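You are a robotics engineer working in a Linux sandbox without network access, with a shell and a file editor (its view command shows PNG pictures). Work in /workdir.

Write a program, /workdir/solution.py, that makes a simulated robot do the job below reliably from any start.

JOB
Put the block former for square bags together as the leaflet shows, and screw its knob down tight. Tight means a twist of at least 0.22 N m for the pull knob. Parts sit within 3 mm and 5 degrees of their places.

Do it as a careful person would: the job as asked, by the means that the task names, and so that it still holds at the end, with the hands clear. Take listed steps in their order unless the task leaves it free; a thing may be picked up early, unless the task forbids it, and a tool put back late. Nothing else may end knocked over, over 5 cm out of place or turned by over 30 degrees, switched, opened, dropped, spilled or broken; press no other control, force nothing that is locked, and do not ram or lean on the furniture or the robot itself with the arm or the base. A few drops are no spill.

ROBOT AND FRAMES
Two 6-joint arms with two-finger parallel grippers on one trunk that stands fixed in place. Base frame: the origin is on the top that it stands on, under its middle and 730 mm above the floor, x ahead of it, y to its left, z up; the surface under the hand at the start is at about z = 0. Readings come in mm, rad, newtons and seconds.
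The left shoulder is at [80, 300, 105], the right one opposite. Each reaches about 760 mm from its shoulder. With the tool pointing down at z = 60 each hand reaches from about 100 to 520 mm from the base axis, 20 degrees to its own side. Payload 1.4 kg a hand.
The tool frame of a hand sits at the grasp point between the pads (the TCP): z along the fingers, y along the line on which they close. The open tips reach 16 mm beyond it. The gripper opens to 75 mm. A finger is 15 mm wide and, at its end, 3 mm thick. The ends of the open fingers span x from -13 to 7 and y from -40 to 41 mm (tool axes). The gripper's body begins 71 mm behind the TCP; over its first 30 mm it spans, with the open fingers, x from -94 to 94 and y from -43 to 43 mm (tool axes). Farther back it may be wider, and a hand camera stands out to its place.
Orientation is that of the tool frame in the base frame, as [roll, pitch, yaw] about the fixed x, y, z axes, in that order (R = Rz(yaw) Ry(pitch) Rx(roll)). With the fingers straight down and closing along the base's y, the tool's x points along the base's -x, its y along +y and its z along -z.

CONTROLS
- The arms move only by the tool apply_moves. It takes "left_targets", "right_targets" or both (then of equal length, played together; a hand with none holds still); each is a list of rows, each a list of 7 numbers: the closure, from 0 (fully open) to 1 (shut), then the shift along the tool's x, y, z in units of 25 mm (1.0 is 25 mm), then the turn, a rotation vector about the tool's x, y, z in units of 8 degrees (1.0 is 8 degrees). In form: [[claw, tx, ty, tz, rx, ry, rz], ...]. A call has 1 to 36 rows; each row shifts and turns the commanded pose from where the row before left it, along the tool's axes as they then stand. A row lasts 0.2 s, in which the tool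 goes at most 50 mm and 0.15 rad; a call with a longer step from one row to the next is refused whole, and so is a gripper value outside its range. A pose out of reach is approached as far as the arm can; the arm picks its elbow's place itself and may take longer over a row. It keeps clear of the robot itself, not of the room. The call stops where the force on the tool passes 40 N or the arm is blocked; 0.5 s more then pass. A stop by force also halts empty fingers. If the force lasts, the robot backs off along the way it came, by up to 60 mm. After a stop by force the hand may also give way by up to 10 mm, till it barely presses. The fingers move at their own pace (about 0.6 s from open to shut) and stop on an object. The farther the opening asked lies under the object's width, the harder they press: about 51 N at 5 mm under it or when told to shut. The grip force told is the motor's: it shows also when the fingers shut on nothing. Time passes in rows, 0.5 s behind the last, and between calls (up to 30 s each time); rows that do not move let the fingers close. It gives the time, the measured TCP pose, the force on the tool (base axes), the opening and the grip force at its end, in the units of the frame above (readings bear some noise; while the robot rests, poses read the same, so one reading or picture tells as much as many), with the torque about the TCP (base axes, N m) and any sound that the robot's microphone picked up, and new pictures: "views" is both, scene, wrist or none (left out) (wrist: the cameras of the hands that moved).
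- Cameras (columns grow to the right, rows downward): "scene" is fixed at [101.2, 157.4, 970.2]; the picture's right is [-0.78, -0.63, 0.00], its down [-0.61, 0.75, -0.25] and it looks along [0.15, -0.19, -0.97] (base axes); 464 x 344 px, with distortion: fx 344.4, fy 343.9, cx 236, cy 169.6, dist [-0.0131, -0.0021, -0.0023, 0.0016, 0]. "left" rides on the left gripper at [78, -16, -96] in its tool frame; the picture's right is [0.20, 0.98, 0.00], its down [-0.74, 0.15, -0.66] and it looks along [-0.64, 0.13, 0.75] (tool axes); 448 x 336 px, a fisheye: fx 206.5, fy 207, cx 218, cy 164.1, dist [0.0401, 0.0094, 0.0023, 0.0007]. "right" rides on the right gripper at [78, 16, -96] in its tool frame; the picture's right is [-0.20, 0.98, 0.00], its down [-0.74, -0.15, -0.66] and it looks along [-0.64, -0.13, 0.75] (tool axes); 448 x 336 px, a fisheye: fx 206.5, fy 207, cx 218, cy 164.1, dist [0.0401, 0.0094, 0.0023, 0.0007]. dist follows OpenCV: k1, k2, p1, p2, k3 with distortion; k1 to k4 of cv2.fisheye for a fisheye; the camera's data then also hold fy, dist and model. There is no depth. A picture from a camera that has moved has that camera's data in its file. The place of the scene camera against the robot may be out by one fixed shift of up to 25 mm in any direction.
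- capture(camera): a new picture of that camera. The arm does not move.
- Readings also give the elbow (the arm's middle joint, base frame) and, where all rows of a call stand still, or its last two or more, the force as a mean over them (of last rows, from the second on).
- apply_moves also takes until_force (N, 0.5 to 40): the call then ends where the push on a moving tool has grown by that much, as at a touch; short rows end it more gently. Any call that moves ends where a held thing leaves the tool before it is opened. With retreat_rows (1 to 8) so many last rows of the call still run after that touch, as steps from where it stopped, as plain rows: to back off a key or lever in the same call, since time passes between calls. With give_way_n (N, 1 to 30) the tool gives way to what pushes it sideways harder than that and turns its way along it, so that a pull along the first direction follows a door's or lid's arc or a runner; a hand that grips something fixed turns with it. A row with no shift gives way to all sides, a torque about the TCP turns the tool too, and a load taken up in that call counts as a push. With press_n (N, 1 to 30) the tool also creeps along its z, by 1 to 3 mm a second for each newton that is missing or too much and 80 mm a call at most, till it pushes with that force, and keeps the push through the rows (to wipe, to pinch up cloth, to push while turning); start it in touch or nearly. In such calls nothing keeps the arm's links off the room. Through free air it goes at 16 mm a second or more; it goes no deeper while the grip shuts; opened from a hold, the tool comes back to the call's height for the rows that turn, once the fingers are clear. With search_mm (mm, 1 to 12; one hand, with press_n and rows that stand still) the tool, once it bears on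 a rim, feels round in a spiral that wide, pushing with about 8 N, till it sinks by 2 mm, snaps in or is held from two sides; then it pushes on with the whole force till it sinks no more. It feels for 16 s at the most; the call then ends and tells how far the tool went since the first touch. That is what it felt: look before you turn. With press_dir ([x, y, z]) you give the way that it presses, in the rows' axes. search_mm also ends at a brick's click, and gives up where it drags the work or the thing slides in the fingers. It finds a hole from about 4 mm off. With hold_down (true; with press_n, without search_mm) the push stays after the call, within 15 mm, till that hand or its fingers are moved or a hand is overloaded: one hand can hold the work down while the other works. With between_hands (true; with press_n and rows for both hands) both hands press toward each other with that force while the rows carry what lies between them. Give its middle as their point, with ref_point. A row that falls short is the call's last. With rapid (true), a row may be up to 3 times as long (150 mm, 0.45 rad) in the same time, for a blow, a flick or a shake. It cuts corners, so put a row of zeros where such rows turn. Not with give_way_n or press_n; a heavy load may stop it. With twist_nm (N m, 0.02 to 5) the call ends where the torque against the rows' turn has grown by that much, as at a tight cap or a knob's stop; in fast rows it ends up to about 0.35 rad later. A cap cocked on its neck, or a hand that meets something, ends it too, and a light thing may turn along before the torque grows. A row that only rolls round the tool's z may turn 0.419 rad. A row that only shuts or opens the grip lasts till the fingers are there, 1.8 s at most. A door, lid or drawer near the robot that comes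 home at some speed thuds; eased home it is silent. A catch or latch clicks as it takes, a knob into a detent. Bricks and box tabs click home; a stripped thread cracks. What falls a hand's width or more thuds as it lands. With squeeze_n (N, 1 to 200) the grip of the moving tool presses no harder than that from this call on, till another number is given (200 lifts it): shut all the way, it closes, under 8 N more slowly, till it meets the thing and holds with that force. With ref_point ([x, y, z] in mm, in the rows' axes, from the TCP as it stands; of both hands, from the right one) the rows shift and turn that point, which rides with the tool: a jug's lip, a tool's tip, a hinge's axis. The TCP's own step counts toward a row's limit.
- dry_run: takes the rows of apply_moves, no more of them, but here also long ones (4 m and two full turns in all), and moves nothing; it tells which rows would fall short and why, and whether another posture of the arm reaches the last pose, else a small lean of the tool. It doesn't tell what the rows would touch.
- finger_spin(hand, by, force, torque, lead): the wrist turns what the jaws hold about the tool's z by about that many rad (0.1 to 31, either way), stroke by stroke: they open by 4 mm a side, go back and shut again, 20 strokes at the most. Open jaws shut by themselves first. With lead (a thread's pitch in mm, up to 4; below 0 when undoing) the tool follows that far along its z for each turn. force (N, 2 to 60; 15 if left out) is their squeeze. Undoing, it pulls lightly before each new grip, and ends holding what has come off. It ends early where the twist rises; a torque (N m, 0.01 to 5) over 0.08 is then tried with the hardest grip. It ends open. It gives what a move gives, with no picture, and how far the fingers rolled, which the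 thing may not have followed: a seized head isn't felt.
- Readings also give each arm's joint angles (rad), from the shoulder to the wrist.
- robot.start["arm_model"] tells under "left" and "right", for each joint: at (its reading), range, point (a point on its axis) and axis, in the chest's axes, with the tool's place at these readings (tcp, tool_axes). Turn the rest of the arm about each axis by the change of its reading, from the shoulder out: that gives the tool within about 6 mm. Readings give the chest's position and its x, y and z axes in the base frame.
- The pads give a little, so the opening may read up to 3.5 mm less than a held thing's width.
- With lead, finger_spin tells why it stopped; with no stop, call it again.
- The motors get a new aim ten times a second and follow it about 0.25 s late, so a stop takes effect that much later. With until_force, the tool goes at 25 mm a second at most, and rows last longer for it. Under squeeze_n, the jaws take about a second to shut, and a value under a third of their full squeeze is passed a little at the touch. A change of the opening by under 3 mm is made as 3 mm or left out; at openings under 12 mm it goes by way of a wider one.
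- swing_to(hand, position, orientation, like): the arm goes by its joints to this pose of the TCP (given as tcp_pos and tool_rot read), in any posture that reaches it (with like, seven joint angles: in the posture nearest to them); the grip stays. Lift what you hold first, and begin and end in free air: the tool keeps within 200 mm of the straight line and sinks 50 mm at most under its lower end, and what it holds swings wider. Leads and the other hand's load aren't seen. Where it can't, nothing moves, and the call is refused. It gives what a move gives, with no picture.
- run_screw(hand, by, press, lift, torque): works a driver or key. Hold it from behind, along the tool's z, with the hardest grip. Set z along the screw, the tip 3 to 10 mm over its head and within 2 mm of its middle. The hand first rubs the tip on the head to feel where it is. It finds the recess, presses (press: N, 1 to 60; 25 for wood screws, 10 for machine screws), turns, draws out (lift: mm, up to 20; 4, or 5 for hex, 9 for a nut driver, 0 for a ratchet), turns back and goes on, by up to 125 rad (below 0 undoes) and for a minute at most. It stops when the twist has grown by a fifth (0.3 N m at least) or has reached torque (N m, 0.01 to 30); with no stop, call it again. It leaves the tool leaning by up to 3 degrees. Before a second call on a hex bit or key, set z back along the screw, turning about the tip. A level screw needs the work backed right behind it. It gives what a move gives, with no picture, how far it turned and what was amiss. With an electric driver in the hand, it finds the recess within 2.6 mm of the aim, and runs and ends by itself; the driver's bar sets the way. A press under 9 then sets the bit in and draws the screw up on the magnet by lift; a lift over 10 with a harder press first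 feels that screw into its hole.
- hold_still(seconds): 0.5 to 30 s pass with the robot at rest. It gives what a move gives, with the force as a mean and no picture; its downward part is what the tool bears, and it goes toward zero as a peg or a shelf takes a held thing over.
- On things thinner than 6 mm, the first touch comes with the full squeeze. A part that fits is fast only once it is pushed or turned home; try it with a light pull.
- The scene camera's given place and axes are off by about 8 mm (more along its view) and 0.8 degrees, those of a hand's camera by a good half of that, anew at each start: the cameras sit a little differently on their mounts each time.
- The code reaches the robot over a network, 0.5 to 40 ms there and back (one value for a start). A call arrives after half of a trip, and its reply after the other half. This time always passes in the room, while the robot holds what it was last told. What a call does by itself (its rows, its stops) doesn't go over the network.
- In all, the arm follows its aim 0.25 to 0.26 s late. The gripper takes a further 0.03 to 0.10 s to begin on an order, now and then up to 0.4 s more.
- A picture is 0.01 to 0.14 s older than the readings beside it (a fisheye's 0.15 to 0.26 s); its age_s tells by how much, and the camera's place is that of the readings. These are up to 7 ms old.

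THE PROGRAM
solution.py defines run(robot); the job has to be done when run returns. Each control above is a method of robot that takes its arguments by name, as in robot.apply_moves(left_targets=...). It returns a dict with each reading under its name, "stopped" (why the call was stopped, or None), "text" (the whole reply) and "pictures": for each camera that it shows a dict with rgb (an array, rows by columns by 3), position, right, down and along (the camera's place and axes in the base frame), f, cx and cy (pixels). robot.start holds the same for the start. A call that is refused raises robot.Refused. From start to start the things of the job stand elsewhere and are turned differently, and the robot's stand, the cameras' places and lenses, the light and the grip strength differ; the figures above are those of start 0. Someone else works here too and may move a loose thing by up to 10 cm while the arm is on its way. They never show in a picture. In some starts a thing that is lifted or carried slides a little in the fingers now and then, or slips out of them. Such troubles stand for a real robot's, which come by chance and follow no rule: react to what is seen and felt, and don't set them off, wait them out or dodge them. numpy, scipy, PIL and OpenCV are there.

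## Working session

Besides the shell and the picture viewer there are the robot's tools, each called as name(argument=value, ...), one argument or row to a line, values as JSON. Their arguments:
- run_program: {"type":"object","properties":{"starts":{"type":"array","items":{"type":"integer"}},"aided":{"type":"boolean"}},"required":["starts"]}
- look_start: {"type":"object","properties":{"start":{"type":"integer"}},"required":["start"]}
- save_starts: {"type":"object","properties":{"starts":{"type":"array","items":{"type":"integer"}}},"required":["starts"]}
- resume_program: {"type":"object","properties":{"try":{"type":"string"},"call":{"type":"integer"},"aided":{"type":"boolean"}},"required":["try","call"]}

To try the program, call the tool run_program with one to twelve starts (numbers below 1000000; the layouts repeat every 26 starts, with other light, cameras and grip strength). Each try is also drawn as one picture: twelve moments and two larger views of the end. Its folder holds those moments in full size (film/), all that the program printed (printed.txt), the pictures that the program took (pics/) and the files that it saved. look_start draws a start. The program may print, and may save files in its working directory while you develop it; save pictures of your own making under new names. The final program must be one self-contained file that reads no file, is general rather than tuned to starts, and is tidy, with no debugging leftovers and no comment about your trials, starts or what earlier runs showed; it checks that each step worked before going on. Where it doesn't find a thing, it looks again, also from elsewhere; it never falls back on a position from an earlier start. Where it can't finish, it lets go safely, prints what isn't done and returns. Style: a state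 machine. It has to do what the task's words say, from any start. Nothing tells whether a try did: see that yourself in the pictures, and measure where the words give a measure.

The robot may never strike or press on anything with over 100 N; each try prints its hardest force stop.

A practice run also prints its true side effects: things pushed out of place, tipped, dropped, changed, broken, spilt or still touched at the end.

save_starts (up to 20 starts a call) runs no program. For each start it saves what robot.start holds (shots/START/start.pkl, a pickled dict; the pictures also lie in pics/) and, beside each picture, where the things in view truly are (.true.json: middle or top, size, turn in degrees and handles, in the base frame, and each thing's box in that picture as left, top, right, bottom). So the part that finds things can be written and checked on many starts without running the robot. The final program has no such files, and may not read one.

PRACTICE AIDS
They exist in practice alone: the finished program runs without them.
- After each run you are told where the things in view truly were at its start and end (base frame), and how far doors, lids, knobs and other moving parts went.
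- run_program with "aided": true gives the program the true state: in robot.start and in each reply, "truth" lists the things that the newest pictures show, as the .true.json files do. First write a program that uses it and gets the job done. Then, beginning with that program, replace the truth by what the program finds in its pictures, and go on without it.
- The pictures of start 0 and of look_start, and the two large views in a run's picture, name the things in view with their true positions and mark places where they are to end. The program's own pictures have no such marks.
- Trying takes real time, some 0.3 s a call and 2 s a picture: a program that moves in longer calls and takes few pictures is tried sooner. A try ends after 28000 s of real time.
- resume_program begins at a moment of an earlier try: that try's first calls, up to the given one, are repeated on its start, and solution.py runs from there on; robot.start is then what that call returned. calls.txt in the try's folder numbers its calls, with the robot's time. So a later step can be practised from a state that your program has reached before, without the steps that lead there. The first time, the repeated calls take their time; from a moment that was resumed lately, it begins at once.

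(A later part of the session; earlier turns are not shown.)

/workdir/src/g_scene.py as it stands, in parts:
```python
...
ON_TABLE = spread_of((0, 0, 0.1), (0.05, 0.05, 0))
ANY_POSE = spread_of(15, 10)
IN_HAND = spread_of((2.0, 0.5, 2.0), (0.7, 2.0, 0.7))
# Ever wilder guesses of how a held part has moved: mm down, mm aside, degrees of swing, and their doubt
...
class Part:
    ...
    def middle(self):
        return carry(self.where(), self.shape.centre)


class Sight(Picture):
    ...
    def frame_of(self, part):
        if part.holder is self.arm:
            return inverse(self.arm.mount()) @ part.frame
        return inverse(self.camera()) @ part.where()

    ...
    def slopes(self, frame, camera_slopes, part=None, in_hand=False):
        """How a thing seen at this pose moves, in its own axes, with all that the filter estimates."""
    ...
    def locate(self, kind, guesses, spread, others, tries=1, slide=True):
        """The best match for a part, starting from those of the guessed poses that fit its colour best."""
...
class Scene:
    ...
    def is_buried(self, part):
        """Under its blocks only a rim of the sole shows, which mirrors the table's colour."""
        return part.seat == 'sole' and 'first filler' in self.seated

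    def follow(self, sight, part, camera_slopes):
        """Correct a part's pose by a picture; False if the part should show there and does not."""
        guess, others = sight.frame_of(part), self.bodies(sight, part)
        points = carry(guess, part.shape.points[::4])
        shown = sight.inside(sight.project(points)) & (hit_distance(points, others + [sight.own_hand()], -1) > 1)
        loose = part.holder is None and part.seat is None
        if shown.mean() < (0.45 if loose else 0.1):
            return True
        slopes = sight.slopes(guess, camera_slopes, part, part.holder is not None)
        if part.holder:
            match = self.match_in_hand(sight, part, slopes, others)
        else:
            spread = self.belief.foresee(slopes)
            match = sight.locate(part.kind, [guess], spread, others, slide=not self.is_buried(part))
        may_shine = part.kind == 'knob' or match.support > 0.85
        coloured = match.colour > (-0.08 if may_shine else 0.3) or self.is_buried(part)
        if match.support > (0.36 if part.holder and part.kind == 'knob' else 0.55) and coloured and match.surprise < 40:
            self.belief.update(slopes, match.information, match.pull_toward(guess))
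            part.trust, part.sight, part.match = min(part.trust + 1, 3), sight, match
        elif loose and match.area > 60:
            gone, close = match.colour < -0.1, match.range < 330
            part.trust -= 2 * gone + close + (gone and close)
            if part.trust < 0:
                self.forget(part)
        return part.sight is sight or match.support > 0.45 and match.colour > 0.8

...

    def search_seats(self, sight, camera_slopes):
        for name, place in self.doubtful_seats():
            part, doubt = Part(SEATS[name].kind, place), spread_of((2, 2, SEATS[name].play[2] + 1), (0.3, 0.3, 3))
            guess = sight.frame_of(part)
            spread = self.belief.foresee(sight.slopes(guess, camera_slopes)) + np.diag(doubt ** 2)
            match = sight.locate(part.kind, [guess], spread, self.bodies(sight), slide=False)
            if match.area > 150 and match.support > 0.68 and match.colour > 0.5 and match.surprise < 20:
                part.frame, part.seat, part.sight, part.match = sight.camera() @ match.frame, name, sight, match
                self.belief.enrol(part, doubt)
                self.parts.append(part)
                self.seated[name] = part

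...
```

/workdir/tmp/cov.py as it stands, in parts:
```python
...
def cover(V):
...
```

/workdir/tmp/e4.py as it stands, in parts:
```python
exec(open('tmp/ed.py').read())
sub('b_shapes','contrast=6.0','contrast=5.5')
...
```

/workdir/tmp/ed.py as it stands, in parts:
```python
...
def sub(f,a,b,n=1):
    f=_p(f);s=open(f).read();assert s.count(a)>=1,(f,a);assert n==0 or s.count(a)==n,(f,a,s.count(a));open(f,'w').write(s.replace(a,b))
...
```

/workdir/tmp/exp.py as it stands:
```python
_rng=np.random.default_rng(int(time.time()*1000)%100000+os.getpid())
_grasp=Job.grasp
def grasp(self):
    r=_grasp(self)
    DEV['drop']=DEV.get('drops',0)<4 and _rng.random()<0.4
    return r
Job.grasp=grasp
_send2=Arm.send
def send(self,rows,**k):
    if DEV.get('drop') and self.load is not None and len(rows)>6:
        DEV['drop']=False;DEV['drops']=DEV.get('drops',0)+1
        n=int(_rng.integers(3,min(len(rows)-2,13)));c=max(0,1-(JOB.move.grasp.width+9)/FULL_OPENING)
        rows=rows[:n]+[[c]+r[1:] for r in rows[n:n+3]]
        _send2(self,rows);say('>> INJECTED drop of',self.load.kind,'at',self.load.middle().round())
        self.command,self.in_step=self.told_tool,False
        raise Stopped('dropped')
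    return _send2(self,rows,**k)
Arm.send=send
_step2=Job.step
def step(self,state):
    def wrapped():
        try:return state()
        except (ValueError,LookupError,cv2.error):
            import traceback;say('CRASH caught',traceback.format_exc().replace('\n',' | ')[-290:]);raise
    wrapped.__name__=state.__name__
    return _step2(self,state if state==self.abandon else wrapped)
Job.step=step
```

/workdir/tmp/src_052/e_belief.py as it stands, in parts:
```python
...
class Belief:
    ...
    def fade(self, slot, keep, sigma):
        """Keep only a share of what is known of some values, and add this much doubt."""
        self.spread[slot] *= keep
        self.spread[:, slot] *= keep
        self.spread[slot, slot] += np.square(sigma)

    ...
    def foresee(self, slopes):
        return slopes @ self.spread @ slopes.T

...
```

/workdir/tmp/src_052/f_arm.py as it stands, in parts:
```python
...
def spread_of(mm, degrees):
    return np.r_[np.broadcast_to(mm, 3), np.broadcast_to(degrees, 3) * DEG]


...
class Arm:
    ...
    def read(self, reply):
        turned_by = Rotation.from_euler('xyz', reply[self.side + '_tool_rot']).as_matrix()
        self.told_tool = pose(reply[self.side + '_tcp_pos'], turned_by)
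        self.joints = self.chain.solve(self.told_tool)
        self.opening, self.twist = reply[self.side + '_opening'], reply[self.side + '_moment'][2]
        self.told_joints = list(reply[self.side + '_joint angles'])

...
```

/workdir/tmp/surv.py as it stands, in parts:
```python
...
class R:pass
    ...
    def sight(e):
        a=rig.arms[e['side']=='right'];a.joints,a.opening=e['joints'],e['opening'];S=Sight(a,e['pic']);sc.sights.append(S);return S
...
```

View /workdir/tmp/m.png

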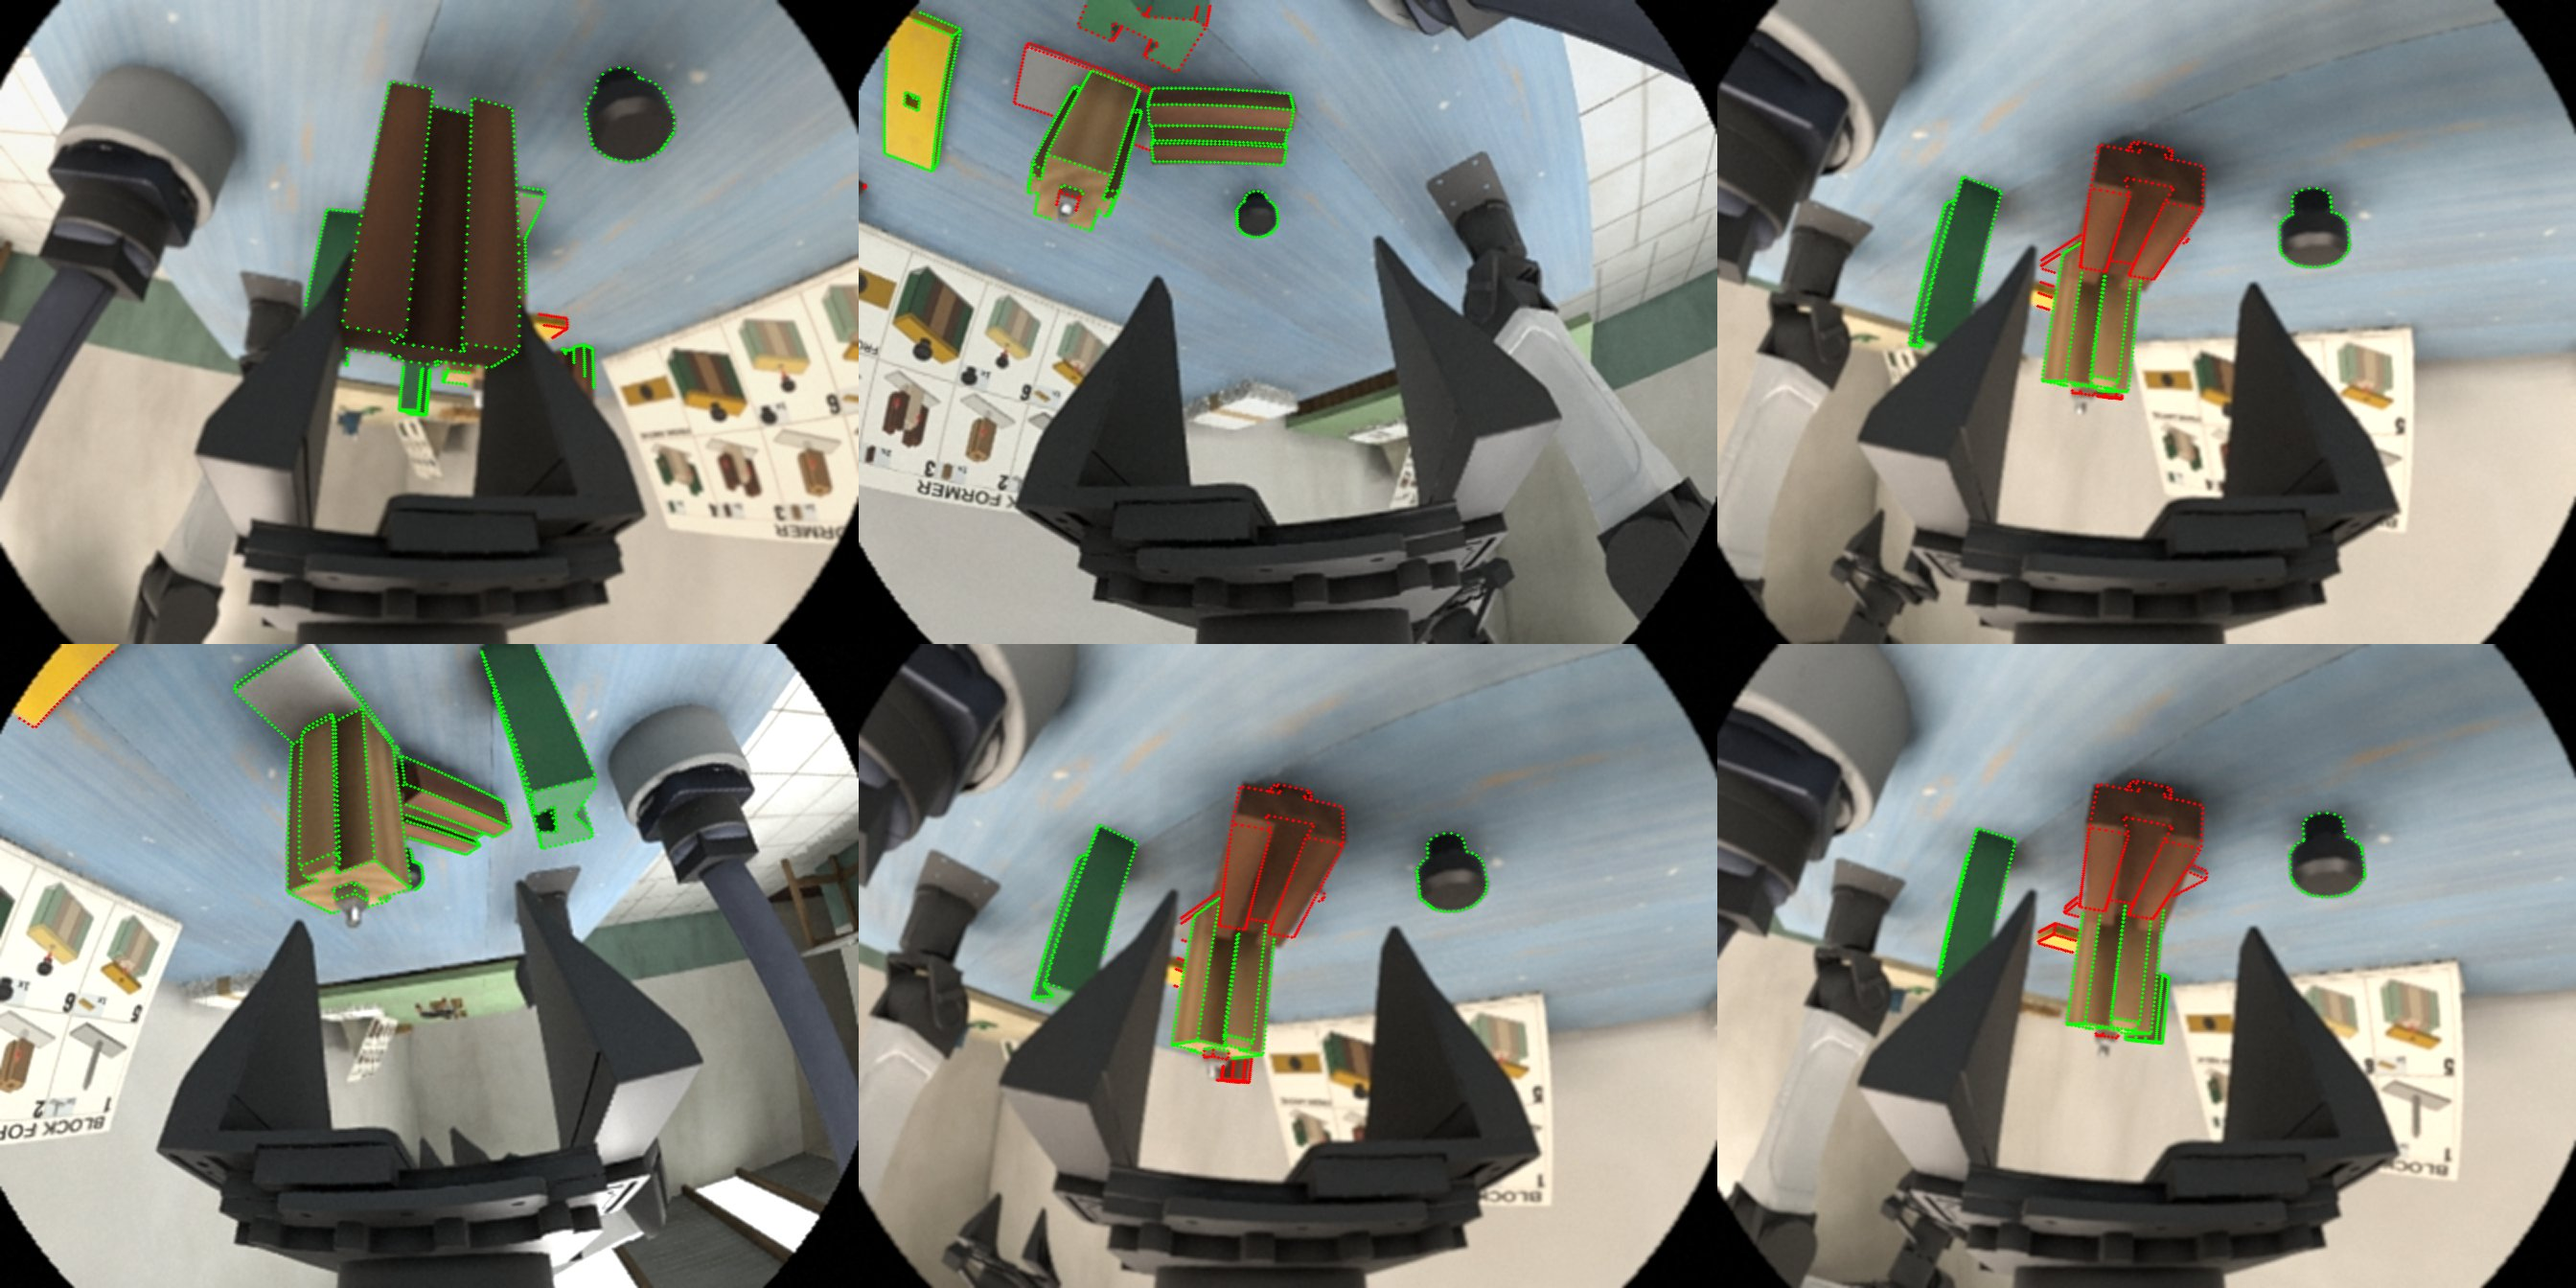

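```bash
cd /workdir && cat devhooks.py | cut -c1-200 | head -150; cat tmp/res.py; cat src/e_belief.py; ls runs/058_start281 | grep -v dbg_ | head; ls runs/058_start281/pics | sed -n 100,112p
```

```text
import os,builtins
_T0=time.time();_LAY=pickle.load(open('/workdir/tmp/layouts.pkl','rb'))
DEV=dict(n=0,truth=None,t=0,calls=0,save=True,verbose=True)
def say(*a):
    with open('log.txt','a') as f:builtins.print('[%d t%.0f]'%(DEV['calls'],DEV['t']),*a,file=f)
def print(*a):say('>>',*a)
_call=Rig.call
def call(self,control,**k):
    r=_call(self,control,**k);DEV['calls']+=1;DEV['t']=r['t'];DEV['last']=r
    if r.get('pictures') and r.get('truth') is not None:DEV['truth']=r['truth']
    for l in r['text'].split('\n'):
        if l and not l.startswith(('t:','left_','right_','chest ','stops so far','stopped in')) and 'joints allow a turn' not in l:say('NOTE',l[:200])
    if 'out of reach' in r['text']:say('REACH',[l for l in r['text'].split('\n') if 'reach' in l])
    if r['stopped'] or r.get('sound') or r.get('sounds') or 'heard' in r['text'] or 'sound' in r['text']:say('REPLY',control,r['stopped'],[l for l in r['text'].split('\n') if 'heard' in l])
    return r
Rig.call=call
_follow=Scene.follow;_locate=Sight.locate
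def locate(self,*a,**k):
    m=_locate(self,*a,**k);DEV['m']=m;return m
Sight.locate=locate
def follow(self,sight,part,cs):
    DEV['m']=None;res=_follow(self,sight,part,cs);m=DEV['m']
    if m is not None and (part.holder or part.seat or m.range<260):DEV.setdefault('log',[]).append('%s%s%s s%.2f c%.2f u%.0f'%(part.kind[:3],'*' if part.holder else '=' if part.seat else '','' if part
    return res
Scene.follow=follow
_admit=Scene.admit
def admit(self,sight,kind,m,cs):
    b=list(self.parts);_admit(self,sight,kind,m,cs);p=self.parts[-1]
    if p.match is m:DEV.setdefault('log',[]).append('%s %s%s up%s s%.2f c%.2f r%.0f'%('RE' if p in b else 'NEW',kind[:3],p.middle().round().astype(int).tolist(),p.frame[2,:3].round(1).tolist(),m.suppo
Scene.admit=admit
_forget=Scene.forget
def forget(self,part):say('  FORGET',part.kind,part.middle().round(),part.seat);_forget(self,part)
Scene.forget=forget
_ff=Scene.find_former
def find_former(self,s,cs,*a):
    b=self.seated['sole'].frame;_ff(self,s,cs,*a)
    if b is not self.seated['sole'].frame or not self.former_in(s):say('  FIND_FORMER',self.former_in(s),step_between(b,self.seated['sole'].frame)*[1,1,1,57,57,57])
Scene.find_former=find_former
_look=Scene.look;_pic=Arm.picture
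def picture(self):
    p=_pic(self);DEV['pic']=p;return p
Arm.picture=picture
def draw(scene,s,rgb):
    im=cv2.resize(np.ascontiguousarray(rgb[...,::-1]),None,fx=2,fy=2,interpolation=cv2.INTER_CUBIC)
    im=np.clip(im*min(2.5,140/max(np.median(im),1)),0,255).astype(np.uint8)
    for p in scene.parts:
        v=EdgeView(s,p.shape,s.frame_of(p),scene.bodies(s,p)+[s.own_hand()])
        for x in v.pixels:cv2.circle(im,tuple(int(round((c*2+.5)*4)) for c in x),4,(0,255,0) if p.sight is s else (0,0,255),-1,cv2.LINE_AA,2)
    return im
def look(self,arm,search=False):
    DEV['log']=[];s=_look(self,arm,search);DEV['n']+=1
    if DEV['save']:cv2.imwrite('dbg_%03d.jpg'%DEV['n'],draw(self,s,DEV['pic']['rgb']),[cv2.IMWRITE_JPEG_QUALITY,85])
    extra=''
    if DEV.get('dump',True):pickle.dump(dict(pic=DEV['pic'],cast=arm.cast,opening=arm.opening,mount=arm.mount(),camera=s.camera(),parts=[(p.kind,s.frame_of(p),p.holder is arm,p.seat,p.sight is s) for 
    if arm.load is not None and DEV['truth'] and JOB.move.seat not in(None,'sole') and SEATS[JOB.move.seat].anchor in self.seated:
        an=self.seated[SEATS[JOB.move.seat].anchor]
        def tr(p):
            c=[t for t in DEV['truth'] if NM.get(t['name'])==p.kind]
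            return min(c,key=lambda t:length(p.middle()-t['centre'])) if c else None
        a,b=tr(an),tr(arm.load)
        if a and b and length((arm.load.middle()-an.middle())[:2])<130:
            Rm=an.frame[:3,:3].T;dy=a['yaw']*DEG-yaw_of(an.frame);Rt=Rm@rotation((0,0,-wrap(dy,SYMMETRY[an.kind])))
            extra='est %s yaw %.1f | true %s yaw %.0f tilt %s'%((Rm@(arm.load.middle()-an.middle())).round(1),wrap(yaw_of(arm.load.where())-yaw_of(an.frame),np.pi)/DEG,(Rt@(np.array(b['centre'])-a['ce
    if DEV['verbose']:say('look',DEV['n'],arm.side[0],', '.join(DEV['log']),extra)
    return s
Scene.look=look
_settle=Arm.settle
def settle(self,goal,tol,point):
    DEV['gl']=[];DEV['point']=point;_settle(self,goal,tol,point)
    if DEV['verbose']:say('  settle miss %.1f'%self.miss(goal,point),' '.join('%g,%g,%g'%tuple(g) for g in DEV['gl']))
Arm.settle=settle
_creep=Arm.creep;_glide=Arm.glide
def glide(self,goal,*a,**k):
    _glide(self,goal,*a,**k);p=DEV.get('point',np.zeros(3));DEV.setdefault('gl',[]).append((carry(self.tool(),p)-carry(self.tool(goal),p)).round(1).tolist())
Arm.glide=glide
def creep(self,poses,point=np.zeros(3),*a,**k):
    DEV['gl']=[];DEV['point']=point;r=_creep(self,poses,point,*a,**k)
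    if DEV['verbose']:say('  creep',r,len(poses),' '.join('%g,%g,%g'%tuple(g) for g in DEV['gl']))
    return r
Arm.creep=creep
_send=Arm.send;JL=[]
def send(self,rows,**k):
    b=self.joints;r=_send(self,rows,**k);JL.append(dict(side=self.side,before=b,after=self.joints,cmd=self.chain.solve(self.command),rows=len(rows),load=self.load and self.load.kind,tau=self.chain.gra
Arm.send=send

import types
_mod=types.ModuleType('devjob');sys.modules['devjob']=_mod
for _k,_v in list(globals().items()):
    if isinstance(_v,type) and _k in('Job','Rig','Arm','Chain','Belief','Scene','Part','Planner','Shape','Grasp','Move','Shove','Seat','Match','EdgeView','Picture','Sight'):
        _v.__module__='devjob';setattr(_mod,_k,_v)
class _P(pickle.Pickler):
    def persistent_id(self,o):
        if o is DEV.get('robot'):return 'robot'
        if isinstance(o,Sight):return 'none'
        if isinstance(o,Picture):return 'overview'
        if isinstance(o,Shape):
            for k,v in SHAPES.items():
                if v is o:return 'shape:'+k
class _U(pickle.Unpickler):
    def persistent_load(self,i):
        if i.startswith('shape:'):return SHAPES[i[6:]]
        if i=='overview':return Picture(DEV['overview'],colour_cast(DEV['overview']['rgb']))
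        return DEV['robot'] if i=='robot' else None
def load_job(name,call,robot=None,st='*'):
    DEV['robot']=robot or object();f=sorted(glob.glob('/workdir/runs/%s/job_%03d_*_%s.pkl'%(name,call,st)))[-1 if st=='*' else 0]
    DEV['overview']=pickle.load(open('/workdir/runs/%s/overview.pkl'%name,'rb'))
    job,state,n=_U(open(f,'rb')).load();DEV['calls']=call;DEV['n']=n
    job.askew=dict(job.askew or {});job.scene.__dict__.setdefault('leaflet_margin',12.0);job.scene.__dict__.setdefault('puzzled',False);job.planner.__dict__.setdefault('cramped',None);job.planner.__di
    w=job.scene.wall
    if w is not None and w.shape==(4,4):job.scene.wall=np.r_[-w[:3,1],w[:3,1]@w[:3,3]][None]
    for k,v in list(job.planner.shunned.items()):
        if np.size(v)!=len(grasps_for(k[0])):del job.planner.shunned[k]
    for a in job.rig.arms:a.__dict__.setdefault('checked',True)
    if not hasattr(job.rig,'seeing'):
        job.rig.seeing=job.rig.arms
        for a in job.rig.arms:a.dazzled=False
    return job,getattr(job,state)
_step=Job.step
def step(self,state):
    DEV['steps']=DEV.get('steps',0)+1
    if state.__name__!='survey':_P(open('job_%03d_%03d_%s.pkl'%(DEV['calls'],DEV['steps'],state.__name__),'wb')).dump((self,state.__name__,DEV['n']))
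    if DEV['verbose']:say('STATE',state.__name__)
    nxt=_step(self,state);n=state.__name__
    if n=='insert' and self.arm.load:say('  inserted',self.part.kind,'left %.1f'%self.height_left(),'misses',self.misses)
    if n in('release','inspect','tighten') and self.scene.seated:say('  MISFIT',' '.join('%s%s'%(k[:1]+SEATS[k].kind[:3],self.scene.misfit(k).round(1).tolist()) for k in self.scene.seated if k!='sole'
    if n in('wind','tighten'):say('  wound %.0f twist %.2f'%(self.wound/DEG,self.twist))
    return nxt
exec(open('/workdir/tmp/ends.py').read().split("if __name__")[0])
Job.step=step
def begin(robot):
    global JOB
    DEV['robot']=robot
    if robot.start['t']>0.5:
        name,call,st=open('/workdir/tmp/resume.txt').read().split()[:3];JOB,state=load_job(name,int(call),robot,st)
    else:
        JOB=Job(robot);state=JOB.survey;DEV['overview']=robot.start['pictures']['scene']
    pickle.dump(DEV['overview'],open('overview.pkl','wb'))
    return JOB,state
def run(robot):
    job,state=begin(robot)
    try:job.run(state)
    except Exception:
        import traceback;say('CRASH',traceback.format_exc());raise
    finally:pickle.dump(JL,open('joints.pkl','wb'))
    say('real %.0f s cpu %.0f'%(time.time()-_T0,time.process_time()))
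import sys
run,call,st=sys.argv[1:4];open('/workdir/tmp/resume.txt','w').write(' '.join(sys.argv[1:4]))
L=[l.split() for l in open('/workdir/runs/%s/calls.txt'%run) if 'dry_run' not in l and l[0].isdigit()]
print(run,L[int(call)-1])
# ----------------------------------------------------------------------------
# One Kalman filter over the arms' calibration errors and the parts' poses
# ----------------------------------------------------------------------------
class Belief:
    """Holds the covariance; each owner keeps its own values and takes corrections."""

    def __init__(self):
        self.spread = np.zeros((0, 0))
        self.owners = []

    def enrol(self, owner, sigma):
        owner.slot = np.arange(len(self.spread), len(self.spread) + len(sigma))
        self.spread = np.pad(self.spread, (0, len(sigma)))
        self.owners.append(owner)
        self.fade(owner.slot, 0, sigma)

    def fade(self, slot, keep, sigma):
        """Keep only a share of what is known of some values, and add this much doubt."""
        self.spread[slot] *= keep
        self.spread[:, slot] *= keep
        self.spread[slot, slot] += np.square(sigma)

    def tie(self, slot, other, slopes, sigma):
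        """From now on some values follow others, within this much play."""
        self.spread[slot] = slopes @ self.spread[other]
        self.spread[:, slot] = self.spread[:, other] @ slopes.T
        self.spread[np.ix_(slot, slot)] += sigma @ sigma.T

    def foresee(self, slopes):
        return slopes @ self.spread @ slopes.T

    def update(self, slopes, information, pull):
        """Take in a measured pose, given by its information matrix and its pull on the foreseen one."""
        gain = self.spread @ slopes.T @ np.linalg.inv(np.eye(6) + information @ self.foresee(slopes))
        step = gain @ pull
        self.spread -= gain @ information @ slopes @ self.spread
        self.spread = (self.spread + self.spread.T) / 2
        for owner in self.owners:
            owner.correct(step[owner.slot])
calls.txt
film
film.png
job_012_002_look_around.pkl
job_039_003_plan.pkl
job_039_004_approach.pkl
job_042_005_grasp.pkl
job_053_006_set_down.pkl
job_054_007_recover.pkl
job_059_008_review.pkl
208_right.png
224_right.json
224_right.png
229_right.json
229_right.png
233_left.json
233_left.png
238_left.json
238_left.png
246_left.json
246_left.png
255_left.json
255_left.png
```

```bash
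cd /workdir && cp -r src tmp/src_058 && cat tmp/exp_stop.py && grep -n "dump" devhooks.py | sed -n 1p | cut -c1-420; ls runs/058_start281 | grep -v "dbg_\|job_" | head -8; cat > tmp/e5.py <<'E'
exec(open('tmp/ed.py').read())
sub('src/g_scene.py','''ANY_POSE = spread_of(15, 10)
''','''ANY_POSE, TILTED = spread_of(15, 10), spread_of((3, 3, 4), (4, 4, 2))
''')
sub('src/g_scene.py','''            match = sight.locate(part.kind, [guess], spread, others, slide=not self.is_buried(part))
''','''            match = sight.locate(part.kind, [guess], spread, others, slide=not self.is_buried(part))
        if loose and self.shaken and match.support < 0.55 and match.colour > 0.8:
            match = self.match_tilted(sight, part, slopes, others) or match
''')
sub('src/g_scene.py','''    def search_seats(self''','''    def match_tilted(self, sight, part, slopes, others):
        """A part that has fallen may lie with one end on the sole or on the cover."""
        own = slopes[:, part.slot]
        spread = self.belief.foresee(slopes) + own @ np.diag(TILTED) ** 2 @ own.T
        match = sight.locate(part.kind, [sight.frame_of(part)], spread, others)
        if match.support < 0.68 or part.frame[2, 2] > 0.9:
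            return None
        self.belief.fade(part.slot, 1, TILTED)
        return match

    def search_seats(self''')
E
cat tmp/ed.py; python3 tmp/e5.py && grep -n "match_tilted" src/*.py
```

```text
_plan=Job.plan
def plan(self):
    DEV.setdefault('n0',len(self.scene.seated))
    return None if len(self.scene.seated)>DEV['n0'] else _plan(self)
Job.plan=plan
54:    if DEV.get('dump',True):pickle.dump(dict(pic=DEV['pic'],cast=arm.cast,opening=arm.opening,mount=arm.mount(),camera=s.camera(),parts=[(p.kind,s.frame_of(p),p.holder is arm,p.seat,p.sight is s) for p in self.parts],truth=DEV['truth']),open('look_%03d.pkl'%DEV['n'],'wb'))
calls.txt
film
film.png
joints.pkl
log.txt
look_001.pkl
look_002.pkl
look_003.pkl
def _p(f):return f if '.' in f else '/workdir/src/%s.py'%f
def sub(f,a,b,n=1):
    f=_p(f);s=open(f).read();assert s.count(a)>=1,(f,a);assert n==0 or s.count(a)==n,(f,a,s.count(a));open(f,'w').write(s.replace(a,b))
def between(f,a,b,new):
    f=_p(f);s=open(f).read();assert s.count(a)==1,(f,a,s.count(a));i=s.index(a);j=s.index(b,i+1) if b else len(s);open(f,'w').write(s[:i]+new+s[j:])
src/g_scene.py:324:            match = self.match_tilted(sight, part, slopes, others) or match
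src/g_scene.py:401:    def match_tilted(self, sight, part, slopes, others):
```

```bash
cd /workdir && cat > tmp/e6.py <<'E'
exec(open('tmp/ed.py').read())
sub('src/g_scene.py','''        if loose and self.shaken and match.support < 0.55 and match.colour > 0.8:
''','''        if loose and self.shaken and part.middle()[2] < 35 and match.support < 0.55 and match.colour > 0.8:
''')
sub('src/g_scene.py','''        if match.support < 0.68 or part.frame[2, 2] > 0.9:
''','''        if match.support < 0.68:
''')
E
python3 tmp/e6.py; cp tmp/exp_stop.py tmp/exp.py; python3 tmp/res.py 058_start281 218 approach; grep -h "look" runs/05[4-8]*/log.txt | grep -oE "\b(fil|gus|cor|cov|kno|sol) FAIL s0\.[0-5][0-9] c0\.[89][0-9]" | cut -d' ' -f1 | sort | uniq -c
```

```text
058_start281 ['224', '458.0', 's', 'apply_moves']
      1 cor
     15 fil
      2 gus
      1 sol
```

resume_program(
  try="058_start281",
  call=224,
)

```text
start 281: the program ran to its end; ended at 663 s after 102 calls; force stops 0; side effects: none; picture: runs/059_start281/film.png
truly, at the start (base frame, mm): former sole middle [385.0, 196.0, 63.0], turned -1.0 degrees; core block middle [356.0, -32.0, 50.0], turned 96.0 degrees; filler block middle [155.0, 72.0, 50.0], turned -84.0 degrees; gusset block middle [128.0, -79.0, 50.0], turned -168.0 degrees; filler block middle [469.0, -258.0, 50.0], turned -20.0 degrees; gusset block middle [264.0, -350.0, 50.0], turned 31.0 degrees; cover plate middle [292.0, -147.0, 6.0], turned -32.0 degrees; pull knob middle [301.0, 59.0, 18.0], turned 155.0 degrees; leaflet middle [622.0, -58.0, 133.0], turned -89.0 degrees; banded white bag stack middle [660.0, 510.0, 19.0], turned 2.0 degrees
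truly, at the end (base frame, mm): former sole middle [232.0, -54.0, 63.0], turned -75.0 degrees; core block middle [232.0, -55.0, 56.0], turned 104.0 degrees; filler block middle [114.0, 96.0, 50.0], turned -121.0 degrees; gusset block middle [128.0, -79.0, 50.0], turned -168.0 degrees; filler block middle [224.0, -20.0, 56.0], turned 104.0 degrees; gusset block middle [264.0, -350.0, 50.0], turned 31.0 degrees; cover plate middle [317.0, -193.0, 6.0], turned 8.0 degrees; pull knob middle [228.0, 105.0, 18.0], turned -92.0 degrees; leaflet middle [622.0, -58.0, 133.0], turned -89.0 degrees
```

```bash
cd /workdir && grep -v "creep\|settle" runs/059_start281/log.txt | cut -c1-170 | head -40
```

```text
[218 t0] STATE approach
[222 t470] look 51 l kno s0.85 c0.80 u4, fil FAIL s0.66 c0.95 u14, gus s0.86 c0.99 u1, cor= s0.76 c0.75 u0, sol= FAIL s0.58 c-0.85 u1 
[222 t470] >> approach: the filler is not seen where it should be
[222 t470] STATE recover
[224 t477] STATE review
[227 t489]   FORGET filler [178.  19.  16.] None
[227 t489] look 52 r fil FAIL s0.50 c0.76 u24, cor= s0.82 c0.89 u0, sol= FAIL s0.52 c0.33 u3, kno s0.89 c0.41 u0, gus s0.88 c0.96 u1 
[229 t498] look 53 r gus s0.89 c0.97 u1, cor= s0.81 c0.87 u2, sol= s0.62 c0.68 u1, NEW fil[180, 19, 16] up[-1.0, 0.0, 0.0] s0.77 c0.88 r304 
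[229 t498]   FORGET filler [178.  19.  16.] None
[229 t498] STATE plan
[229 t498] >> the left hand takes the filler to a free spot
[229 t498] STATE approach
[233 t516] look 54 l kno s0.87 c0.87 u0, fil s0.72 c0.95 u24, gus s0.84 c0.99 u0, cor= s0.86 c0.82 u0, sol= FAIL s0.48 c0.02 u0 
[233 t516] STATE grasp
[236 t524] look 55 l kno s0.82 c0.79 u4, fil s0.65 c0.95 u2, gus s0.85 c0.99 u1, cor= s0.82 c0.84 u0, sol= FAIL s0.69 c-1.48 u0 
[244 t534] look 56 l kno s0.83 c0.77 u5, fil* s0.64 c0.93 u0, gus s0.90 c0.96 u5, cor= s0.82 c0.81 u1 
[244 t534] STATE set_down
[246 t543] look 57 l fil* s0.74 c0.43 u0, kno s0.95 c0.92 u9, cor= s0.89 c0.94 u1, sol= FAIL s0.47 c0.86 u6 
[250 t548] STATE release
[254 t552] look 58 l kno s0.94 c0.78 u1, fil s0.87 c0.83 u3, cor= s0.89 c0.93 u0, sol= s0.79 c0.84 u8 
[254 t552]   MISFIT ccor[0.3, 1.1, 0.4] | TRUE 
[254 t552] STATE plan
[254 t552] >> the right hand takes the filler to its seat
[254 t552] STATE approach
[258 t567] look 59 r fil s0.92 c0.96 u7 
[258 t567] STATE grasp
[261 t575] look 60 r fil s0.89 c0.97 u5 
[269 t585] look 61 r fil* s0.87 c0.94 u0 
[269 t585] STATE bring
[271 t593] look 62 r fil* s0.72 c0.91 u0, cor= s0.90 c0.93 u0, sol= s0.86 c0.86 u2 
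[273 t595] look 63 r fil* s0.74 c0.92 u0, cor= s0.90 c0.92 u1, sol= s0.85 c0.86 u2 
[275 t598] STATE align
[278 t602] look 64 r fil* s0.84 c0.92 u0, cor= s0.93 c0.93 u5, sol= FAIL s0.77 c0.28 u1 
[282 t609] look 65 r fil* s0.82 c0.92 u0, cor= s0.94 c0.91 u2, sol= s0.71 c0.31 u4 
[282 t609] STATE insert
[284 t612]   inserted filler left 101.2 misses 0
[284 t612] STATE try_again
[285 t614] STATE bring
[287 t617] look 66 r fil* s0.75 c0.92 u0, cor= s0.90 c0.94 u0, sol= s0.85 c0.88 u1 
[289 t620] look 67 r fil* s0.74 c0.92 u0, cor= s0.89 c0.92 u1, sol= s0.83 c0.86 u2 
```

```bash
cd /workdir && sed -i 's/        if match.support < 0.68:/        if match.support < 0.64:/' src/g_scene.py && : > tmp/exp.py && cat tmp/build.py && python3 tmp/build.py && wc -l solution.py && awk 'length>120' solution.py; python3 -m pyflakes solution.py 2>&1 | head; python3 -c "import ast;ast.parse(open('solution.py').read())"; grep -n "open(\|pickle\|truth\|DEV\|imwrite\|imread\|import " solution.py; grep -n -i "start [0-9]\|trial\|earlier\|debug\|TODO" solution.py; sed -n 1,40p solution.py
```

```text
import glob
HEAD = '''"""Puts the block former for square bags together and screws its pull knob down tight.

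The hand cameras find the parts by colour and fix their poses by fitting their edges. One Kalman
filter holds these poses together with the arms' own errors. A state machine (class Job) then fits
the parts in the leaflet's order: sole, core, fillers, gussets, cover and knob.
"""
'''
text = HEAD + '\n\n\n'.join(open(f).read().strip('\n') for f in sorted(glob.glob('/workdir/src/*.py'))) + '\n'
open('/workdir/solution.py', 'w').write(text)
compile(text, 'solution.py', 'exec')
print(len(text.split('\n')), 'lines, longest', max(map(len, text.split('\n'))))
2621 lines, longest 120
2620 solution.py
python3.13: No module named pyflakes
7:import collections
8:import functools
9:import itertools
11:import cv2
12:import numpy as np
13:from scipy.sparse.csgraph import dijkstra
14:from scipy.spatial import ConvexHull
15:from scipy.spatial.distance import cdist
16:from scipy.spatial.transform import Rotation
"""Puts the block former for square bags together and screws its pull knob down tight.

The hand cameras find the parts by colour and fix their poses by fitting their edges. One Kalman
filter holds these poses together with the arms' own errors. A state machine (class Job) then fits
the parts in the leaflet's order: sole, core, fillers, gussets, cover and knob.
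"""
import collections
import functools
import itertools

import cv2
import numpy as np
from scipy.sparse.csgraph import dijkstra
from scipy.spatial import ConvexHull
from scipy.spatial.distance import cdist
from scipy.spatial.transform import Rotation

# ----------------------------------------------------------------------------
# Rigid poses, as 4 x 4 matrices in mm
# ----------------------------------------------------------------------------
DEG = np.pi / 180
UP = np.array([0.0, 0.0, 1.0])


def rotation(vector):
    angle = np.sqrt(vector[0] ** 2 + vector[1] ** 2 + vector[2] ** 2)
    if angle < 1e-12:
        return np.eye(3)
    x, y, z = np.asarray(vector) / angle
    cross = np.array([[0, -z, y], [z, 0, -x], [-y, x, 0]])
    return np.eye(3) + np.sin(angle) * cross + (1 - np.cos(angle)) * cross @ cross


def rotation_vector(matrix):
    axis = 0.5 * np.array([matrix[2, 1] - matrix[1, 2], matrix[0, 2] - matrix[2, 0],
                           matrix[1, 0] - matrix[0, 1]])
    sine, cosine = np.sqrt(axis @ axis), 0.5 * (np.trace(matrix) - 1)
    if cosine < -0.99:
        return Rotation.from_matrix(matrix).as_rotvec()
    return axis if sine < 1e-9 else axis * np.arctan2(sine, cosine) / sine
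```

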